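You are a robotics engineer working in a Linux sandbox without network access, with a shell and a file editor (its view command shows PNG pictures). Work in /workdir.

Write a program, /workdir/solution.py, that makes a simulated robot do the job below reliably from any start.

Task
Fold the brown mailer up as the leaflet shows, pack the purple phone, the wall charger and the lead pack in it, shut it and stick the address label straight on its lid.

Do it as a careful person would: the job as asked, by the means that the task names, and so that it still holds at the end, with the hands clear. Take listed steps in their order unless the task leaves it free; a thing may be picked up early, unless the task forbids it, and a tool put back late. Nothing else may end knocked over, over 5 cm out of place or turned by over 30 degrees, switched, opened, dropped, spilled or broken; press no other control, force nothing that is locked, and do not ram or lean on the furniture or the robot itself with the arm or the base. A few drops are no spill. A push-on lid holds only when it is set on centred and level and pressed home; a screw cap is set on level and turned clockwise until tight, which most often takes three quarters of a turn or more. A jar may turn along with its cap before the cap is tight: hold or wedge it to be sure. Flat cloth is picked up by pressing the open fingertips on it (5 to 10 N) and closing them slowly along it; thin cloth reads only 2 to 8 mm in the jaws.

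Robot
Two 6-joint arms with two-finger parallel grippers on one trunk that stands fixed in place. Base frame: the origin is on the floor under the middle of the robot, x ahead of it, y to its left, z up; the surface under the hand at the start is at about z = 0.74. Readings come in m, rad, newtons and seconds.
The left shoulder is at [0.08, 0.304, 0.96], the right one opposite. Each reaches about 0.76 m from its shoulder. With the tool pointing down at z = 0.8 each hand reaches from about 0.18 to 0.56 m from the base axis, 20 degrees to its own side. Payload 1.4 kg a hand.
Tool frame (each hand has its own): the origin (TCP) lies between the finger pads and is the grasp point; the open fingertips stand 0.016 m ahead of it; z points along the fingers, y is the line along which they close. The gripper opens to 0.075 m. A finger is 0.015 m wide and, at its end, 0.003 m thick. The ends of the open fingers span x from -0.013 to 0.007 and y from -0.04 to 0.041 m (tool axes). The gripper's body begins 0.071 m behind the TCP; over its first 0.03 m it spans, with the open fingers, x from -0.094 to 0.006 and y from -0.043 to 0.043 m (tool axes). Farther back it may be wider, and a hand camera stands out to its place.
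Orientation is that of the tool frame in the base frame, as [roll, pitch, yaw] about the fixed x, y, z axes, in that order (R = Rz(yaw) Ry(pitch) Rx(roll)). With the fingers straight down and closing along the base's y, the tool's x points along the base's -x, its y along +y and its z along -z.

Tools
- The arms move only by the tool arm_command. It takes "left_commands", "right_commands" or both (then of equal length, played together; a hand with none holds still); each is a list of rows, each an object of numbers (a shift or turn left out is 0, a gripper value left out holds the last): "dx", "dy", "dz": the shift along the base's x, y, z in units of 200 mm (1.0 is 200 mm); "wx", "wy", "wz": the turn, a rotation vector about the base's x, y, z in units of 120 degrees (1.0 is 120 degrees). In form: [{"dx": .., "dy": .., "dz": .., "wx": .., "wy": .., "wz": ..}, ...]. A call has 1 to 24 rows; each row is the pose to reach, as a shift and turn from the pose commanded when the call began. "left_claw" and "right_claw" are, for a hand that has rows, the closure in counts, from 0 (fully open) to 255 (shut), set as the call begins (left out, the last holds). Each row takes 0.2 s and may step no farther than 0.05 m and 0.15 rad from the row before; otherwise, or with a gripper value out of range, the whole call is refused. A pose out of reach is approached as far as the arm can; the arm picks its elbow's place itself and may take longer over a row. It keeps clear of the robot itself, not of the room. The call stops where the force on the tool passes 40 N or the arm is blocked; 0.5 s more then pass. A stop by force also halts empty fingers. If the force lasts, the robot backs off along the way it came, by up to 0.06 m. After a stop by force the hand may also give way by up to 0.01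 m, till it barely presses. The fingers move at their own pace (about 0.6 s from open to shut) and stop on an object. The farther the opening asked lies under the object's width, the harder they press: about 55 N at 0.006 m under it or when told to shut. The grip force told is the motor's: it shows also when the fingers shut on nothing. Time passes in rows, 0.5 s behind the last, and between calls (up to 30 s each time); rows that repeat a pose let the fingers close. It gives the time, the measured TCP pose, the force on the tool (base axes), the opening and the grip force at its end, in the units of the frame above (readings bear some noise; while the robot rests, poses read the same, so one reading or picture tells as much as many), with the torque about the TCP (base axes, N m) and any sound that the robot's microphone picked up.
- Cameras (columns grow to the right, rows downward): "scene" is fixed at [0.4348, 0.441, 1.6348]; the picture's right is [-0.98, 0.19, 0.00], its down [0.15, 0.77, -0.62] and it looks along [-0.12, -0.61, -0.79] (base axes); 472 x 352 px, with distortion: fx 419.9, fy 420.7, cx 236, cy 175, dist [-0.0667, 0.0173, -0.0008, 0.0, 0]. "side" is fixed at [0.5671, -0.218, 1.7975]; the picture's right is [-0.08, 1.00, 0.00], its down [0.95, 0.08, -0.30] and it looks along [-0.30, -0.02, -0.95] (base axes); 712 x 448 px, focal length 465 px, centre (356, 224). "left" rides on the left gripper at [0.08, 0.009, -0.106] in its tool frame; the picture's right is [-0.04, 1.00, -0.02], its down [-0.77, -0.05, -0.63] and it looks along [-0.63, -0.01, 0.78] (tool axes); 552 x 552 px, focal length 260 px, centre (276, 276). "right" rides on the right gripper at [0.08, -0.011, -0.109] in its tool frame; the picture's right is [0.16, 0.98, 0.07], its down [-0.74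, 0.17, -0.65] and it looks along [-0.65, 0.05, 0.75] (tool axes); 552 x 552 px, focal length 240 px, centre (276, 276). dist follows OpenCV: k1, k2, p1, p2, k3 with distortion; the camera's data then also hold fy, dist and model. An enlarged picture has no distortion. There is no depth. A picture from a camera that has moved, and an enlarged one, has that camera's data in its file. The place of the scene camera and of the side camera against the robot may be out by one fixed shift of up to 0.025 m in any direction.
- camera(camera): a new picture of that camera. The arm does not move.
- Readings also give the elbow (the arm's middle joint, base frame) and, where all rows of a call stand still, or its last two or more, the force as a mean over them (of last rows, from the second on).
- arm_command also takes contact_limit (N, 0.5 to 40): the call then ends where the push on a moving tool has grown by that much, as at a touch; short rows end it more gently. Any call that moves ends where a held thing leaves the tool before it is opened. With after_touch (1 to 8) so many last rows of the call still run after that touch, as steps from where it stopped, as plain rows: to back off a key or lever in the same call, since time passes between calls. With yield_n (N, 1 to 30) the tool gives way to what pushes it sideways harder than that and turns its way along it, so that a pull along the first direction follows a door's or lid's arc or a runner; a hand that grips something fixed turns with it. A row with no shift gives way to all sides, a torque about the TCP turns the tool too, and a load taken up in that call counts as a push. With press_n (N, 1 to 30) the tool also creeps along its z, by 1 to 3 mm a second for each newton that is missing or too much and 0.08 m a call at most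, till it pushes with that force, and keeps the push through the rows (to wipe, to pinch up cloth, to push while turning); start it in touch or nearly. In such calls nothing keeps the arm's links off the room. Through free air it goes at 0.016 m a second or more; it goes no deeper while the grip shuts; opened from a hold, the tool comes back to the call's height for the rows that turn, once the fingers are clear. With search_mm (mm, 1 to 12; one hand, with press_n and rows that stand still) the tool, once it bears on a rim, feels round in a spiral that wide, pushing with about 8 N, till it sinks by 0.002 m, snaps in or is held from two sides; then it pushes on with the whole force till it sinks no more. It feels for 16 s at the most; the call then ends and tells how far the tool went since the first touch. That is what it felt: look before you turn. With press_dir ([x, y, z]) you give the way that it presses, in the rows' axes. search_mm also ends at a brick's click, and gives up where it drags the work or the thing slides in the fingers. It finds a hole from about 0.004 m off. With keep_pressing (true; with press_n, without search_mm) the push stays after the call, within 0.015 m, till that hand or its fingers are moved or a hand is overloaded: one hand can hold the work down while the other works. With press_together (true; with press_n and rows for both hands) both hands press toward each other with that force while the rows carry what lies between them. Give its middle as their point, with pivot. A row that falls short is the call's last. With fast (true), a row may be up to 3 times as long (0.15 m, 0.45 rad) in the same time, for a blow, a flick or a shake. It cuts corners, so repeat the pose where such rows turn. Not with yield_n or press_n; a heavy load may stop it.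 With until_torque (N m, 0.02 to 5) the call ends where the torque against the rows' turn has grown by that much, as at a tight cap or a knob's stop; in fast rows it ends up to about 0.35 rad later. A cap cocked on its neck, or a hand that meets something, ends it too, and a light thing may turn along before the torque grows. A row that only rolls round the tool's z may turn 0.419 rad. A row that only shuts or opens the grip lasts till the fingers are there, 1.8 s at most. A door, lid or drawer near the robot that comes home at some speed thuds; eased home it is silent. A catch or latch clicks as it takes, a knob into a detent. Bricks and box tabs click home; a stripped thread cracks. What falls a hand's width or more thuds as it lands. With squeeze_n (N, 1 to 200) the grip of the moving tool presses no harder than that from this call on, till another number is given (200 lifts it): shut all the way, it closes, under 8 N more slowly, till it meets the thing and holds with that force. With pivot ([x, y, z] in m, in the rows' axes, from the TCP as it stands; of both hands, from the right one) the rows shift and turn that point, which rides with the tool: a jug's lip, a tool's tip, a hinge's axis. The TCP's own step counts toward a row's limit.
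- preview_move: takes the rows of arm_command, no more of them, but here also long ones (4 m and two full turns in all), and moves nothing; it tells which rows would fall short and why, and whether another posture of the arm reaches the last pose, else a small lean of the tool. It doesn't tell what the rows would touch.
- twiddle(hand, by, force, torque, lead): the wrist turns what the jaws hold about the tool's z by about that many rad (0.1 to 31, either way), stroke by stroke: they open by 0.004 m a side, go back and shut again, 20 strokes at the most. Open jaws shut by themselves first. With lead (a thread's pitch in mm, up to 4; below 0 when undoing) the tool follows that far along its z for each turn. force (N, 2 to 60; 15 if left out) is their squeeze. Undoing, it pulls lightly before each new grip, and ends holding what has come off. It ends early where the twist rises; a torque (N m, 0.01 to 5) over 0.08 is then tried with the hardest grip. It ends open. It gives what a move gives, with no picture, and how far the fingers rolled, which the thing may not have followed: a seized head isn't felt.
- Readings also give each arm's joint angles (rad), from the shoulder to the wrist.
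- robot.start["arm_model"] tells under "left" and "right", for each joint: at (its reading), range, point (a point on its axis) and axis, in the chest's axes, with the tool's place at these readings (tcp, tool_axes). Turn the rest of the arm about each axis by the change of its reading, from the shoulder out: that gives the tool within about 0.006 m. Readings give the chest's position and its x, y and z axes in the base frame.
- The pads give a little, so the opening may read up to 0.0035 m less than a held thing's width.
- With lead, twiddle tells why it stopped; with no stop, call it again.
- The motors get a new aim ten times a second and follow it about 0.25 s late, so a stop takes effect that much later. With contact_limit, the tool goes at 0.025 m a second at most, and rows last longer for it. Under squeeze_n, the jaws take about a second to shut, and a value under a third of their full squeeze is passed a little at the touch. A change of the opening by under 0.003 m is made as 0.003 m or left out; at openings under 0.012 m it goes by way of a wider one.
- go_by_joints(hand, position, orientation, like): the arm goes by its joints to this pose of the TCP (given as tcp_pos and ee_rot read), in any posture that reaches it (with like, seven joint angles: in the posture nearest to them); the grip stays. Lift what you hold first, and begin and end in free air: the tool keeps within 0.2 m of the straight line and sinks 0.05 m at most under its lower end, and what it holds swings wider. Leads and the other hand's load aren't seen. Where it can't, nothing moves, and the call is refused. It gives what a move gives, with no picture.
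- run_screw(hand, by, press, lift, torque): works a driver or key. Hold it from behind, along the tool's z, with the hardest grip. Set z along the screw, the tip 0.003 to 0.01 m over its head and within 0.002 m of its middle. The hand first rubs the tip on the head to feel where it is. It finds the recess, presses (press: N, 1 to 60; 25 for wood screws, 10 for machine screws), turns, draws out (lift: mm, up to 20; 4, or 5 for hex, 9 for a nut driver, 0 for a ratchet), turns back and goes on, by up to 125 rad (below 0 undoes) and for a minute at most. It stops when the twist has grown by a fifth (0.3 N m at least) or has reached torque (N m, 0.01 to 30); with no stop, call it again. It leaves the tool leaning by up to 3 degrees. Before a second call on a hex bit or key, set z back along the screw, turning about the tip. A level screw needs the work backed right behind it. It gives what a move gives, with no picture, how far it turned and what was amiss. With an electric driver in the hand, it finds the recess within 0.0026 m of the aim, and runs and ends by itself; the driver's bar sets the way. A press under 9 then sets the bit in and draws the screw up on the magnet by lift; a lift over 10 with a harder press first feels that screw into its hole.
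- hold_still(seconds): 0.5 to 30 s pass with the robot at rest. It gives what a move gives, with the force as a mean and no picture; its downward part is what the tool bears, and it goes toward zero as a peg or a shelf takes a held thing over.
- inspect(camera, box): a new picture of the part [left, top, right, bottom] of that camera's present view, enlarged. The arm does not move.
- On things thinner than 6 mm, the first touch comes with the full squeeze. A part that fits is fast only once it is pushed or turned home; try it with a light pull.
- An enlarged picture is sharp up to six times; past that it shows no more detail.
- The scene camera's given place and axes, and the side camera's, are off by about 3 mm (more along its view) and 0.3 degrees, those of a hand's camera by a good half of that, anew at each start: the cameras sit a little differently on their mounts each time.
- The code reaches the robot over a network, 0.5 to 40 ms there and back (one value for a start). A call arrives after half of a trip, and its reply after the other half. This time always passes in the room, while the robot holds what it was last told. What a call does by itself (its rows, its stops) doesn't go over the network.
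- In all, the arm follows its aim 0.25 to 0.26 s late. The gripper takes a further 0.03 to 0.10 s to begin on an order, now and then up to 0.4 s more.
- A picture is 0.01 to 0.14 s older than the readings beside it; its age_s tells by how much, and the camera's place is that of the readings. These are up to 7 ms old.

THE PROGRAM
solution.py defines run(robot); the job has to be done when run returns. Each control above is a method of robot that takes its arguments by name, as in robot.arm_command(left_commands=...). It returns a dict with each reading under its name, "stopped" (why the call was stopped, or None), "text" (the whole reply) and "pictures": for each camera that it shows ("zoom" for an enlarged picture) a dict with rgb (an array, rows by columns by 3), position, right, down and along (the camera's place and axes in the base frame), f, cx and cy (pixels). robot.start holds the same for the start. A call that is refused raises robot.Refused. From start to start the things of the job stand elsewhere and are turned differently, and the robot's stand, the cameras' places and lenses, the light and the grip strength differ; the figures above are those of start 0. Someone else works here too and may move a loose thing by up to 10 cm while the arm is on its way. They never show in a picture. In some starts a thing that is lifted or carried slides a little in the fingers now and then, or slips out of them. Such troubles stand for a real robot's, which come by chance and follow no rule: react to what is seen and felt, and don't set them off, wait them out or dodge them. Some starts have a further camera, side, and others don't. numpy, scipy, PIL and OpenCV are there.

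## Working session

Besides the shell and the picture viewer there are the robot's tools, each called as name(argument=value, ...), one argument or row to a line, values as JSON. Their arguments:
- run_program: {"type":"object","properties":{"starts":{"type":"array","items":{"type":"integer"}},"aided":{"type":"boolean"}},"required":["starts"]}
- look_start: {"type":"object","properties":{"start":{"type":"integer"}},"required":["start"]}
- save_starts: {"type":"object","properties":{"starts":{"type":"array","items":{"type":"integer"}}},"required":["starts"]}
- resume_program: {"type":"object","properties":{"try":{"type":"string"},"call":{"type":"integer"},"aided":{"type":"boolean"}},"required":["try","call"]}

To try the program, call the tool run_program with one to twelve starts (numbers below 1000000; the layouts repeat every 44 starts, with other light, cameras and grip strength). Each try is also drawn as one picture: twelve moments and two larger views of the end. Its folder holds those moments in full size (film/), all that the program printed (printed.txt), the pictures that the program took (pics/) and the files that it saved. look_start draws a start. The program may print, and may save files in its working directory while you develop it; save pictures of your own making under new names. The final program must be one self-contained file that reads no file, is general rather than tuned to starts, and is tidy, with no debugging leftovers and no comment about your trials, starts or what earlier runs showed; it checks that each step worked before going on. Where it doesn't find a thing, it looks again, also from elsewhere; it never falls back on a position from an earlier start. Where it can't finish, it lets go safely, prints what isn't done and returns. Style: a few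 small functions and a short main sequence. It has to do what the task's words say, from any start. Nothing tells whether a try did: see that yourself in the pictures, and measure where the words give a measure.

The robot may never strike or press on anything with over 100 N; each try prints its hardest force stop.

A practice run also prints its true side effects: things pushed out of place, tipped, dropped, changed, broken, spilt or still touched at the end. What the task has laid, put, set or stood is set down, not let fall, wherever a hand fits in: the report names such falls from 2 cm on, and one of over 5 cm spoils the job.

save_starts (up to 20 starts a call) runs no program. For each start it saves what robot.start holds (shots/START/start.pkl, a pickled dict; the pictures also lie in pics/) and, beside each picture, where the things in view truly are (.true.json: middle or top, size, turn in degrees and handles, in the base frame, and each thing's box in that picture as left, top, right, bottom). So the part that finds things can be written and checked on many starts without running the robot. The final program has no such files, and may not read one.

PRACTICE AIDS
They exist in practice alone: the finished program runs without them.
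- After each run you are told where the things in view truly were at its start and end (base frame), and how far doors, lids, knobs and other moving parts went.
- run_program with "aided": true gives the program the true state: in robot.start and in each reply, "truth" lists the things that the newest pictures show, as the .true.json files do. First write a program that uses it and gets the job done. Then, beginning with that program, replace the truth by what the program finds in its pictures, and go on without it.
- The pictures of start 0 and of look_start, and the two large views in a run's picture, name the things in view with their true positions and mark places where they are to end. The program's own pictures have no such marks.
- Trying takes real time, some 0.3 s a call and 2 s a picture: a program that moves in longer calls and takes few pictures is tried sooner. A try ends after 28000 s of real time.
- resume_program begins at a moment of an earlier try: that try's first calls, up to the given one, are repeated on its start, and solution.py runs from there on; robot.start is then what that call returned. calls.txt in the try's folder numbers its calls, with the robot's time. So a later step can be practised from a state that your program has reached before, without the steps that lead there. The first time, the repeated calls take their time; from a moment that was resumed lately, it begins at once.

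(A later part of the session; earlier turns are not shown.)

run_program(
  starts=[88,106,118,233,221,227],
  aided=true,
)

```text
start 88: the program ran to its end; ended at 1030 s after 723 calls; force stops 0; side effects: none; picture: runs/105_start88/film.png
truly, at the start (base frame, m): brown mailer middle [0.249, -0.142, 0.736], turned -99.0 degrees; purple phone middle [0.326, 0.041, 0.744], turned -117.0 degrees; brown mailer inside top [0.253, -0.143, 0.737], turned -99.0 degrees; wall charger middle [0.565, -0.019, 0.743], turned 119.0 degrees; lead pack middle [0.619, -0.162, 0.743], turned 68.0 degrees; address label middle [0.164, -0.503, 0.81], turned -114.0 degrees; brown mailer right inner wall middle [0.218, -0.328, 0.736], turned to -0.0 degrees (shut 90.0, open 0.0); brown mailer right wall top middle [0.223, -0.295, 0.736], turned to -0.0 degrees (shut 90.0, open 0.0); brown mailer right back ear middle [0.314, -0.268, 0.736], turned to 0.0 degrees (shut 90.0, open 0.0); brown mailer right outer wall middle [0.229, -0.263, 0.736], turned to -0.0 degrees (shut 90.0, open 0.0); brown mailer right lid wing middle [0.403, -0.275, 0.736], turned to 0.0 degrees (shut 90.0, open 0.0); label feeder middle [0.201, -0.519, 0.772], turned -114.0 degrees; brown mailer right front ear middle [0.146, -0.24, 0.736], turned to -0.0 degrees (shut 90.0, open 0.0); leaflet middle [0.511, -0.468, 0.867], turned -132.0 degrees; brown mailer back wall middle [0.335, -0.156, 0.736], turned to 0.0 degrees (shut 90.0, open 0.0); brown mailer lid middle [0.419, -0.17, 0.736], turned to -0.0 degrees (shut 90.0, open 0.0)
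truly, at the end (base frame, m): brown mailer middle [0.385, 0.006, 0.736], turned -95.0 degrees; purple phone middle [0.365, 0.004, 0.744], turned 174.0 degrees; brown mailer inside top [0.389, 0.005, 0.737], turned -95.0 degrees; wall charger middle [0.366, -0.006, 0.776], turned -95.0 degrees; lead pack middle [0.366, 0.004, 0.76], turned -94.0 degrees; address label middle [0.38, -0.021, 0.797], turned -93.0 degrees; label feeder middle [0.201, -0.519, 0.772], turned -114.0 degrees; leaflet middle [0.511, -0.468, 0.867], turned -132.0 degrees; brown mailer right wall top middle [0.377, -0.083, 0.798], turned to 88.1 degrees (shut 90.0, open 0.0); brown mailer left wall top middle [0.392, 0.094, 0.798], turned to 87.1 degrees (shut 90.0, open 0.0); brown mailer left front ear middle [0.361, 0.097, 0.765], turned to 89.5 degrees (shut 90.0, open 0.0); brown mailer right front ear middle [0.345, -0.08, 0.765], turned to 89.5 degrees (shut 90.0, open 0.0); brown mailer right outer wall middle [0.377, -0.085, 0.767], turned to 89.6 degrees (shut 90.0, open 0.0); brown mailer left outer wall middle [0.393, 0.096, 0.767], turned to 89.6 degrees (shut 90.0, open 0.0); brown mailer right inner wall middle [0.377, -0.08, 0.767], turned to 92.0 degrees (shut 90.0, open 0.0); brown mailer left inner wall middle [0.392, 0.091, 0.767], turned to 92.5 degrees (shut 90.0, open 0.0)
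truly, parts that move: brown mailer right inner wall turns from 90 (shut) to 0 (open) degrees: -0 at the start, -0 to 95.7 on the way, 92 at the end; brown mailer right wall top turns from 90 (shut) to 0 (open) degrees: -0 at the start, -0 to 104 on the way, 88.1 at the end; brown mailer right back ear turns from 90 (shut) to 0 (open) degrees: 0 at the start, -5.6 to 152.7 on the way, 89.5 at the end; brown mailer right outer wall turns from 90 (shut) to 0 (open) degrees: -0 at the start, -0 to 90.4 on the way, 89.6 at the end; brown mailer right lid wing turns from 90 (shut) to 0 (open) degrees: 0 at the start, -2.1 to 165.9 on the way, 96.7 at the end; brown mailer right front ear turns from 90 (shut) to 0 (open) degrees: -0 at the start, -12 to 153.7 on the way, 89.5 at the end; brown mailer back wall turns from 90 (shut) to 0 (open) degrees: 0 at the start, -2.9 to 148.1 on the way, 91.1 at the end; brown mailer lid turns from 90 (shut) to 0 (open) degrees: -0 at the start, -31.3 to 91.1 on the way, 91 at the end

start 106: the program ran to its end; ended at 1206 s after 836 calls; force stops 0; side effects: none; picture: runs/105_start106/film.png
truly, at the start (base frame, m): brown mailer middle [0.302, -0.148, 0.738], turned -86.0 degrees; purple phone middle [0.491, 0.089, 0.745], turned -121.0 degrees; brown mailer inside top [0.306, -0.148, 0.739], turned -86.0 degrees; wall charger middle [0.359, 0.212, 0.745], turned -44.0 degrees; lead pack middle [0.525, 0.219, 0.745], turned 143.0 degrees; address label middle [0.524, -0.438, 0.812], turned -47.0 degrees; brown mailer left inner wall middle [0.287, 0.039, 0.738], turned to 0.0 degrees (shut 90.0, open 0.0); brown mailer left wall top middle [0.29, 0.007, 0.738], turned to 0.0 degrees (shut 90.0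, open 0.0); brown mailer left outer wall middle [0.292, -0.027, 0.738], turned to -0.0 degrees (shut 90.0, open 0.0); brown mailer right outer wall middle [0.312, -0.27, 0.738], turned to -0.0 degrees (shut 90.0, open 0.0); brown mailer left back ear middle [0.378, -0.029, 0.738], turned to 0.0 degrees (shut 90.0, open 0.0); brown mailer right back ear middle [0.396, -0.254, 0.738], turned to 0.0 degrees (shut 90.0, open 0.0); brown mailer right wall top middle [0.314, -0.303, 0.738], turned to 0.0 degrees (shut 90.0, open 0.0); brown mailer back wall middle [0.389, -0.141, 0.738], turned to -0.0 degrees (shut 90.0, open 0.0); brown mailer right front ear middle [0.226, -0.268, 0.738], turned to -0.0 degrees (shut 90.0, open 0.0); brown mailer right inner wall middle [0.317, -0.336, 0.738], turned to 0.0 degrees (shut 90.0, open 0.0)
truly, at the end (base frame, m): brown mailer middle [0.374, -0.021, 0.738], turned -93.0 degrees; purple phone middle [0.362, -0.023, 0.747], turned -4.0 degrees; brown mailer inside top [0.378, -0.021, 0.739], turned -93.0 degrees; wall charger middle [0.364, -0.027, 0.778], turned -94.0 degrees; lead pack middle [0.363, -0.02, 0.762], turned 86.0 degrees; address label middle [0.374, -0.054, 0.799], turned -94.0 degrees; blue phone plug middle [0.402, -0.581, 0.741], turned -87.0 degrees; label feeder middle [0.553, -0.411, 0.775], turned -47.0 degrees; blue lead middle [0.296, -0.615, 0.739]; brown mailer right wall top middle [0.37, -0.11, 0.8], turned to 88.8 degrees (shut 90.0, open 0.0); brown mailer right front ear middle [0.339, -0.108, 0.768], turned to 89.5 degrees (shut 90.0, open 0.0); brown mailer right outer wall middle [0.37, -0.112, 0.769], turned to 89.6 degrees (shut 90.0, open 0.0); blue usb plug middle [0.405, -0.637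, 0.742], turned -87.0 degrees; brown mailer right inner wall middle [0.37, -0.107, 0.77], turned to 90.5 degrees (shut 90.0, open 0.0); brown mailer right lid wing middle [0.37, -0.1, 0.775], turned to 97.8 degrees (shut 90.0, open 0.0); brown mailer right back ear middle [0.401, -0.111, 0.767], turned to 89.5 degrees (shut 90.0, open 0.0)
truly, parts that move: brown mailer left inner wall turns from 90 (shut) to 0 (open) degrees: 0 at the start, -0.4 to 97.7 on the way, 92.5 at the end; brown mailer left wall top turns from 90 (shut) to 0 (open) degrees: 0 at the start, -0.3 to 102.9 on the way, 87.1 at the end; brown mailer left outer wall turns from 90 (shut) to 0 (open) degrees: -0 at the start, -0.9 to 90.4 on the way, 89.6 at the end; brown mailer right outer wall turns from 90 (shut) to 0 (open) degrees: -0 at the start, -0 to 90.4 on the way, 89.6 at the end; brown mailer left back ear turns from 90 (shut) to 0 (open) degrees: 0 at the start, -27.2 to 143.8 on the way, 89.5 at the end; brown mailer right back ear turns from 90 (shut) to 0 (open) degrees: 0 at the start, -4 to 151.8 on the way, 89.5 at the end; brown mailer right wall top turns from 90 (shut) to 0 (open) degrees: 0 at the start, -0.1 to 104.1 on the way, 88.8 at the end; brown mailer back wall turns from 90 (shut) to 0 (open) degrees: -0 at the start, -1.2 to 147.3 on the way, 91.1 at the end

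start 118: the program ran to its end; ended at 998 s after 721 calls; force stops 1, the hardest at 41 N; side effects: none; picture: runs/105_start118/film.png
truly, at the start (base frame, m): brown mailer middle [0.235, 0.097, 0.737], turned -80.0 degrees; purple phone middle [0.491, 0.331, 0.744], turned -79.0 degrees; brown mailer inside top [0.239, 0.098, 0.738], turned -80.0 degrees; wall charger middle [0.25, 0.412, 0.744], turned 158.0 degrees; lead pack middle [0.392, 0.44, 0.744], turned 106.0 degrees; address label middle [0.402, -0.199, 0.811], turned -60.0 degrees; brown mailer right outer wall middle [0.256, -0.023, 0.737], turned to -0.0 degrees (shut 90.0, open 0.0); brown mailer right wall top middle [0.262, -0.056, 0.737], turned to 0.0 degrees (shut 90.0, open 0.0); brown mailer right back ear middle [0.339, 0.001, 0.737], turned to 0.0 degrees (shut 90.0, open 0.0); brown mailer right inner wall middle [0.268, -0.088, 0.737], turned to 0.0 degrees (shut 90.0, open 0.0); brown mailer right front ear middle [0.171, -0.029, 0.737], turned to -0.0 degrees (shut 90.0, open 0.0); brown mailer back wall middle [0.321, 0.112, 0.737], turned to -0.0 degrees (shut 90.0, open 0.0); brown mailer front wall middle [0.15, 0.082, 0.737], turned to -0.0 degrees (shut 90.0, open 0.0); brown mailer right lid wing middle [0.425, 0.023, 0.737], turned to 0.0 degrees (shut 90.0, open 0.0); brown mailer left inner wall middle [0.203, 0.282, 0.737], turned to 0.0 degrees (shut 90.0, open 0.0); brown mailer lid middle [0.406, 0.127, 0.737], turned to -0.0 degrees (shut 90.0, open 0.0)
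truly, at the end (base frame, m): brown mailer middle [0.389, 0.128, 0.737], turned -94.0 degrees; purple phone middle [0.488, 0.457, 0.744], turned 42.0 degrees; brown mailer inside top [0.393, 0.127, 0.738], turned -94.0 degrees; wall charger middle [0.25, 0.412, 0.744], turned 158.0 degrees; lead pack middle [0.392, 0.44, 0.744], turned 106.0 degrees; address label middle [0.402, -0.19, 0.811], turned -62.0 degrees; brown mailer tuck flap middle [0.479, 0.121, 0.933], turned to 0.0 degrees (shut 90.0, open 0.0); brown mailer left lid wing middle [0.467, 0.228, 0.854], turned to 1.2 degrees (shut 90.0, open 0.0); brown mailer left wall top middle [0.395, 0.216, 0.799], turned to 88.9 degrees (shut 90.0, open 0.0); brown mailer left front ear middle [0.364, 0.218, 0.766], turned to 89.5 degrees (shut 90.0, open 0.0); brown mailer lid middle [0.46, 0.123, 0.853], turned to -11.5 degrees (shut 90.0, open 0.0); brown mailer left outer wall middle [0.395, 0.218, 0.768], turned to 89.6 degrees (shut 90.0, open 0.0); brown mailer left inner wall middle [0.395, 0.213, 0.769], turned to 90.4 degrees (shut 90.0, open 0.0); brown mailer front wall middle [0.334, 0.131, 0.768], turned to 91.0 degrees (shut 90.0, open 0.0); brown mailer left back ear middle [0.427, 0.214, 0.768], turned to 89.5 degrees (shut 90.0, open 0.0); label feeder middle [0.438, -0.171, 0.774], turned -62.0 degrees
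truly, parts that move: brown mailer right outer wall turns from 90 (shut) to 0 (open) degrees: -0 at the start, -0 to 1.9 on the way, -0 at the end; brown mailer right wall top turns from 90 (shut) to 0 (open) degrees: 0 at the start, -0.1 to 2.3 on the way, 0.5 at the end; brown mailer right back ear turns from 90 (shut) to 0 (open) degrees: 0 at the start, -4 to 150.8 on the way, 86.1 at the end; brown mailer right inner wall turns from 90 (shut) to 0 (open) degrees: 0 at the start, -0.1 to 1.8 on the way, 0.6 at the end; brown mailer right front ear turns from 90 (shut) to 0 (open) degrees: -0 at the start, -9.7 to 152.6 on the way, 87.3 at the end; brown mailer back wall turns from 90 (shut) to 0 (open) degrees: -0 at the start, -2.5 to 147.4 on the way, 87.8 at the end; brown mailer front wall turns from 90 (shut) to 0 (open) degrees: -0 at the start, -0 to 145.5 on the way, 91 at the end; brown mailer right lid wing turns from 90 (shut) to 0 (open) degrees: 0 at the start, -0.1 to 1.2 on the way, -0.1 at the end

start 233: the program ran to its end; ended at 1112 s after 776 calls; force stops 0; side effects: none; picture: runs/105_start233/film.png
truly, at the start (base frame, m): brown mailer middle [0.354, 0.026, 0.732], turned -102.0 degrees; purple phone middle [0.264, 0.221, 0.738], turned -90.0 degrees; brown mailer inside top [0.358, 0.025, 0.733], turned -102.0 degrees; wall charger middle [0.579, 0.225, 0.739], turned -28.0 degrees; lead pack middle [0.51, 0.142, 0.74], turned 92.0 degrees; address label middle [0.239, -0.412, 0.806], turned -72.0 degrees; brown mailer right outer wall middle [0.329, -0.094, 0.732], turned to -0.0 degrees (shut 90.0, open 0.0); brown mailer right wall top middle [0.322, -0.126, 0.732], turned to -0.0 degrees (shut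 90.0, open 0.0); brown mailer right inner wall middle [0.315, -0.158, 0.732], turned to -0.0 degrees (shut 90.0, open 0.0); brown mailer right front ear middle [0.247, -0.068, 0.732], turned to -0.0 degrees (shut 90.0, open 0.0); brown mailer right back ear middle [0.414, -0.102, 0.732], turned to 0.0 degrees (shut 90.0, open 0.0); brown mailer left front ear middle [0.293, 0.154, 0.732], turned to -0.0 degrees (shut 90.0, open 0.0); brown mailer front wall middle [0.269, 0.043, 0.732], turned to 0.0 degrees (shut 90.0, open 0.0); brown mailer back wall middle [0.439, 0.008, 0.732], turned to -0.0 degrees (shut 90.0, open 0.0); brown mailer left outer wall middle [0.379, 0.145, 0.732], turned to 0.0 degrees (shut 90.0, open 0.0); brown mailer left wall top middle [0.385, 0.178, 0.732], turned to 0.0 degrees (shut 90.0, open 0.0)
truly, at the end (base frame, m): brown mailer middle [0.401, -0.005, 0.732], turned -87.0 degrees; purple phone middle [0.39, -0.014, 0.74], turned 6.0 degrees; brown mailer inside top [0.405, -0.005, 0.733], turned -87.0 degrees; wall charger middle [0.393, -0.015, 0.772], turned -85.0 degrees; lead pack middle [0.39, -0.008, 0.756], turned 106.0 degrees; address label middle [0.399, -0.024, 0.793], turned -96.0 degrees; brown mailer right wall top middle [0.405, -0.094, 0.794], turned to 87.9 degrees (shut 90.0, open 0.0); label feeder middle [0.277, -0.4, 0.768], turned -72.0 degrees; brown mailer left wall top middle [0.397, 0.083, 0.794], turned to 88.1 degrees (shut 90.0, open 0.0); brown mailer right front ear middle [0.373, -0.095, 0.761], turned to 89.5 degrees (shut 90.0, open 0.0); brown mailer right lid wing middle [0.404, -0.088, 0.768], turned to 88.4 degrees (shut 90.0, open 0.0); brown mailer right outer wall middle [0.405, -0.096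, 0.763], turned to 89.6 degrees (shut 90.0, open 0.0); brown mailer right inner wall middle [0.405, -0.091, 0.763], turned to 92.0 degrees (shut 90.0, open 0.0); brown mailer left front ear middle [0.365, 0.082, 0.761], turned to 89.5 degrees (shut 90.0, open 0.0); brown mailer left lid wing middle [0.396, 0.077, 0.768], turned to 90.0 degrees (shut 90.0, open 0.0); brown mailer left outer wall middle [0.396, 0.086, 0.763], turned to 89.6 degrees (shut 90.0, open 0.0)
truly, parts that move: brown mailer right outer wall turns from 90 (shut) to 0 (open) degrees: -0 at the start, -0 to 90.4 on the way, 89.6 at the end; brown mailer right wall top turns from 90 (shut) to 0 (open) degrees: -0 at the start, -0 to 104 on the way, 87.9 at the end; brown mailer right inner wall turns from 90 (shut) to 0 (open) degrees: -0 at the start, -0.1 to 95.3 on the way, 92 at the end; brown mailer right front ear turns from 90 (shut) to 0 (open) degrees: -0 at the start, -11.9 to 152.9 on the way, 89.5 at the end; brown mailer right back ear turns from 90 (shut) to 0 (open) degrees: 0 at the start, -4.8 to 151 on the way, 89.5 at the end; brown mailer left front ear turns from 90 (shut) to 0 (open) degrees: -0 at the start, -11.9 to 150.7 on the way, 89.5 at the end; brown mailer front wall turns from 90 (shut) to 0 (open) degrees: 0 at the start, 0 to 146.6 on the way, 89.3 at the end; brown mailer back wall turns from 90 (shut) to 0 (open) degrees: -0 at the start, -1.9 to 147.7 on the way, 91.1 at the end

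start 221: the program ran to its end; ended at 1160 s after 816 calls; force stops 2, the hardest at 40 N; side effects: none; picture: runs/105_start221/film.png
truly, at the start (base frame, m): brown mailer middle [0.315, 0.036, 0.748], turned -91.0 degrees; purple phone middle [0.376, 0.336, 0.755], turned 58.0 degrees; brown mailer inside top [0.319, 0.036, 0.749], turned -91.0 degrees; wall charger middle [0.566, 0.234, 0.755], turned -128.0 degrees; lead pack middle [0.496, 0.357, 0.755], turned 136.0 degrees; address label middle [0.469, -0.295, 0.822], turned -100.0 degrees; brown mailer right front ear middle [0.228, -0.076, 0.748], turned to -0.0 degrees (shut 90.0, open 0.0); brown mailer front wall middle [0.229, 0.037, 0.748], turned to 0.0 degrees (shut 90.0, open 0.0); brown mailer right outer wall middle [0.314, -0.086, 0.748], turned to -0.0 degrees (shut 90.0, open 0.0); brown mailer right wall top middle [0.313, -0.12, 0.748], turned to 0.0 degrees (shut 90.0, open 0.0); brown mailer right inner wall middle [0.313, -0.152, 0.748], turned to 0.0 degrees (shut 90.0, open 0.0); brown mailer right back ear middle [0.399, -0.078, 0.748], turned to 0.0 degrees (shut 90.0, open 0.0); brown mailer back wall middle [0.402, 0.035, 0.748], turned to -0.0 degrees (shut 90.0, open 0.0); brown mailer left inner wall middle [0.317, 0.224, 0.748], turned to 0.0 degrees (shut 90.0, open 0.0); brown mailer left wall top middle [0.317, 0.191, 0.748], turned to 0.0 degrees (shut 90.0, open 0.0); brown mailer left front ear middle [0.231, 0.15, 0.748], turned to -0.0 degrees (shut 90.0, open 0.0)
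truly, at the end (base frame, m): brown mailer middle [0.368, -0.037, 0.748], turned -98.0 degrees; purple phone middle [0.356, -0.037, 0.757], turned -7.0 degrees; brown mailer inside top [0.372, -0.038, 0.749], turned -98.0 degrees; wall charger middle [0.359, -0.041, 0.788], turned -98.0 degrees; lead pack middle [0.36, -0.041, 0.772], turned 83.0 degrees; address label middle [0.368, -0.062, 0.81], turned -89.0 degrees; brown mailer right wall top middle [0.356, -0.125, 0.81], turned to 87.6 degrees (shut 90.0, open 0.0); brown mailer right front ear middle [0.325, -0.121, 0.778], turned to 89.5 degrees (shut 90.0, open 0.0); brown mailer right outer wall middle [0.356, -0.127, 0.779], turned to 89.6 degrees (shut 90.0, open 0.0); brown mailer right lid wing middle [0.357, -0.116, 0.785], turned to 96.6 degrees (shut 90.0, open 0.0); brown mailer right inner wall middle [0.356, -0.123, 0.78], turned to 92.3 degrees (shut 90.0, open 0.0); brown mailer right back ear middle [0.386, -0.129, 0.777], turned to 89.5 degrees (shut 90.0, open 0.0); brown mailer left wall top middle [0.38, 0.051, 0.81], turned to 87.2 degrees (shut 90.0, open 0.0); brown mailer left front ear middle [0.348, 0.055, 0.778], turned to 89.5 degrees (shut 90.0, open 0.0); brown mailer lid middle [0.368, -0.037, 0.808], turned to 91.0 degrees (shut 90.0, open 0.0); brown mailer left outer wall middle [0.38, 0.053, 0.779], turned to 89.6 degrees (shut 90.0, open 0.0)
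truly, parts that move: brown mailer right front ear turns from 90 (shut) to 0 (open) degrees: -0 at the start, -14.5 to 153.9 on the way, 89.5 at the end; brown mailer front wall turns from 90 (shut) to 0 (open) degrees: 0 at the start, 0 to 147.9 on the way, 89.2 at the end; brown mailer right outer wall turns from 90 (shut) to 0 (open) degrees: -0 at the start, -0 to 90.4 on the way, 89.6 at the end; brown mailer right wall top turns from 90 (shut) to 0 (open) degrees: 0 at the start, 0 to 103.9 on the way, 87.6 at the end; brown mailer right inner wall turns from 90 (shut) to 0 (open) degrees: 0 at the start, 0 to 97.6 on the way, 92.3 at the end; brown mailer right back ear turns from 90 (shut) to 0 (open) degrees: 0 at the start, -4.7 to 150.9 on the way, 89.5 at the end; brown mailer back wall turns from 90 (shut) to 0 (open) degrees: -0 at the start, -1.4 to 147.6 on the way, 91.2 at the end; brown mailer left inner wall turns from 90 (shut) to 0 (open) degrees: 0 at the start, -0.1 to 98.9 on the way, 92.2 at the end

start 227: the program ran to its end; ended at 2050 s after 1538 calls; force stops 0; side effects: none; picture: runs/105_start227/film.png
truly, at the start (base frame, m): brown mailer middle [0.337, -0.04, 0.746], turned -91.0 degrees; purple phone middle [0.314, 0.276, 0.752], turned 97.0 degrees; brown mailer inside top [0.341, -0.04, 0.747], turned -91.0 degrees; wall charger middle [0.659, 0.084, 0.753], turned -99.0 degrees; lead pack middle [0.471, 0.199, 0.753], turned 118.0 degrees; address label middle [0.534, -0.292, 0.82], turned -99.0 degrees; brown mailer left inner wall middle [0.34, 0.148, 0.746], turned to 0.0 degrees (shut 90.0, open 0.0); brown mailer left wall top middle [0.339, 0.116, 0.746], turned to 0.0 degrees (shut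 90.0, open 0.0); brown mailer left outer wall middle [0.339, 0.082, 0.746], turned to -0.0 degrees (shut 90.0, open 0.0); brown mailer front wall middle [0.25, -0.038, 0.746], turned to 0.0 degrees (shut 90.0, open 0.0); brown mailer right front ear middle [0.25, -0.152, 0.746], turned to -0.0 degrees (shut 90.0, open 0.0); brown mailer left back ear middle [0.424, 0.072, 0.746], turned to 0.0 degrees (shut 90.0, open 0.0); brown mailer right outer wall middle [0.335, -0.162, 0.746], turned to -0.0 degrees (shut 90.0, open 0.0); brown mailer left front ear middle [0.253, 0.075, 0.746], turned to -0.0 degrees (shut 90.0, open 0.0); brown mailer right wall top middle [0.335, -0.195, 0.746], turned to 0.0 degrees (shut 90.0, open 0.0); brown mailer right inner wall middle [0.334, -0.228, 0.746], turned to 0.0 degrees (shut 90.0, open 0.0)
truly, at the end (base frame, m): brown mailer middle [0.373, -0.029, 0.746], turned -82.0 degrees; purple phone middle [0.359, -0.031, 0.754], turned -178.0 degrees; brown mailer inside top [0.377, -0.028, 0.747], turned -82.0 degrees; wall charger middle [0.354, -0.039, 0.786], turned -85.0 degrees; lead pack middle [0.357, -0.022, 0.77], turned -87.0 degrees; address label middle [0.356, -0.057, 0.808], turned -65.0 degrees; brown mailer right wall top middle [0.386, -0.116, 0.808], turned to 89.0 degrees (shut 90.0, open 0.0); brown mailer right front ear middle [0.355, -0.121, 0.776], turned to 89.5 degrees (shut 90.0, open 0.0); brown mailer right lid wing middle [0.384, -0.108, 0.783], turned to 96.7 degrees (shut 90.0, open 0.0); brown mailer left wall top middle [0.361, 0.059, 0.808], turned to 88.9 degrees (shut 90.0, open 0.0); brown mailer right outer wall middle [0.386, -0.119, 0.777], turned to 89.6 degrees (shut 90.0, open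 0.0); brown mailer right inner wall middle [0.386, -0.114, 0.778], turned to 90.8 degrees (shut 90.0, open 0.0); brown mailer right back ear middle [0.416, -0.112, 0.775], turned to 89.5 degrees (shut 90.0, open 0.0); brown mailer left front ear middle [0.329, 0.055, 0.776], turned to 89.5 degrees (shut 90.0, open 0.0); brown mailer left outer wall middle [0.36, 0.061, 0.777], turned to 89.6 degrees (shut 90.0, open 0.0); brown mailer lid middle [0.373, -0.029, 0.806], turned to 91.0 degrees (shut 90.0, open 0.0)
truly, parts that move: brown mailer left inner wall turns from 90 (shut) to 0 (open) degrees: 0 at the start, -0.1 to 97.6 on the way, 90.8 at the end; brown mailer left wall top turns from 90 (shut) to 0 (open) degrees: 0 at the start, 0 to 102.7 on the way, 88.9 at the end; brown mailer left outer wall turns from 90 (shut) to 0 (open) degrees: -0 at the start, -0.2 to 90.4 on the way, 89.6 at the end; brown mailer front wall turns from 90 (shut) to 0 (open) degrees: 0 at the start, 0 to 147.3 on the way, 89.3 at the end; brown mailer right front ear turns from 90 (shut) to 0 (open) degrees: -0 at the start, -13.3 to 152.2 on the way, 89.5 at the end; brown mailer left back ear turns from 90 (shut) to 0 (open) degrees: 0 at the start, -27.5 to 144 on the way, 89.5 at the end; brown mailer right outer wall turns from 90 (shut) to 0 (open) degrees: -0 at the start, -0 to 90.4 on the way, 89.6 at the end; brown mailer left front ear turns from 90 (shut) to 0 (open) degrees: -0 at the start, -13.3 to 155.9 on the way, 89.5 at the end
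```

```bash
cd /workdir && ls && wc -l src/* && ./last | awk '{k=$0; gsub(/[0-9]+/,"",k); if(c[k]++<2 || /^##|^END/)print}' | cut -c1-220 | head -120
```

```text
build
dev
do
last
old
pics
pics.sh
py
runs
shots
show
solution.py
src
start0
steps
   110 src/1_geometry.py
   320 src/2_arms.py
   116 src/3_cameras.py
   215 src/4_mailer.py
   137 src/5_survey.py
   189 src/6_bench.py
   127 src/7_poses.py
   102 src/8_planning.py
   260 src/90_things.py
   301 src/91_walls.py
   172 src/92_lid.py
    58 src/93_main.py
  2107 total
## 105_start106: prep#58 raise_fron#337 raise_back#387 fold_left_#492 fold_right#569 place_for_#572 pack#651 place_for_#651 fold_wings#725 fold_tuck#747 shut_lid#780 stick_labe#830 JOBS#830 
END t1205 phone 3 -12 9 89 | pack -0 -11 24 179 | charg 7 -10 40 -1 | label 33 2 61 -1 | 89 91 91 88 90 90 90 90 98 97 90 90 89 87 90 92
## 105_start118: prep#58 raise_fron#233 raise_back#283 fold_left_#400 raise_fron#461 raise_back#461 fold_left_#461 raise_fron#513 raise_back#513 fold_left_#513 raise_fron#565 raise_back#565 fold_left_#565 raise_fron#617 
  ! the left forearm leant on something, up to 6 N
  ! the left forearm leant on something, up to 6 N
NEAR 426 raise_sid/fold_ear7 6
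NEAR 447 raise_sid/lift_side_4 -2
NEAR 449 raise_sid/lift_side_6 -9
T fold_right_side 449 stopped in row 7 (right hand): the force on the tool passed its limit at 41 N
NEAR 453 achieve/let_go4 -2
NEAR 454 achieve/let_go4 -9
T fold_right_side 501 the right side wall did not come up
NEAR 546 raise_sid/lift_side_4 0
T fold_right_side 553 the right side wall did not come up
GAVE UP folding the mailer
END t998 phone -335 76 7 136 | pack -311 -19 7 -160 | charg -274 -158 7 -108 | label 316 35 74 32 | 91 88 -12 0 87 90 86 90 -0 1 -0 90 0 89 1 90
## 105_start221: prep#53 raise_fron#179 raise_back#222 fold_left_#307 raise_fron#373 raise_back#373 fold_left_#373 fold_right#423 place_for_#431 pack#493 place_for_#493 fold_wings#544 fold_tuck#564 shut_lid#592 JOBS#816 
T raise_front_wall 129 stopped in row 1 (right hand): the force on the tool passed its limit at 40 N
T fold_right_side 361 stopped in row 2 (left hand): the force on the tool passed its limit at 40 N
T stick_label 634 the label is not straight on the lid
T stick_label 668 the label is not straight on the lid
GAVE UP sticking the label on
END t1160 phone 2 -12 9 91 | pack 5 -7 24 -179 | charg 5 -8 40 0 | label 25 3 62 9 | 89 91 91 89 90 90 90 90 97 92 90 90 88 87 92 92
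## 105_start227: prep#53 raise_fron#697 raise_back#740 fold_left_#819 fold_right#889 place_for_#892 place_for_#989 place_for_#1070 place_for_#1126 pack#1231 place_for_#1231 fold_wings#1283 fold_tuck#1303 shut_lid#1331 JO
T raise_front_wall 197 the charger could not be put aside
T raise_front_wall 331 the charger could not be put aside
NEAR 789 hold_back/take_back_3 1
NEAR 793 hold_back/take_back_4 3
T pack 980 the charger could not be put aside
  ! the left wrist leant on something, up to 12 N
T pack 1038 the charger could not be put aside
T stick_label 1356 right hand (row 5: the arm would meet the robot's body; short by 0.008 m and 0.0 rad)
While letting go: right hand (row 1: the arm would meet the robot's body; short by 0.007 m and 0.0 rad)
GAVE UP sticking the label on
END t2050 phone 0 -14 8 -96 | pack -9 -15 24 -5 | charg 7 -20 40 -3 t180 | label 25 -21 62 17 | 89 91 91 89 90 90 90 90 97 93 90 90 89 89 91 91
## 105_start233: prep#53 raise_fron#207 raise_back#250 fold_left_#334 fold_right#402 place_for_#410 pack#462 place_for_#462 fold_wings#496 fold_tuck#516 shut_lid#545 JOBS#776 
END t1112 phone 8 -11 8 93 | pack 2 -11 24 -167 | charg 10 -9 40 2 | label 19 -3 61 -9 | 89 91 91 89 90 90 90 90 88 90 90 90 88 88 92 91
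## 105_start88: prep#59 raise_fron#249 raise_back#304 fold_left_#399 fold_right#470 place_for_#473 pack#557 place_for_#557 fold_wings#612 fold_tuck#634 shut_lid#667 stick_labe#717 JOBS#717 
END t1029 phone 4 -20 8 -91 | pack 4 -19 24 1 | charg 14 -18 40 -0 | label 27 -3 61 2 | 89 91 91 89 90 90 90 90 97 97 90 90 88 87 92 92
```

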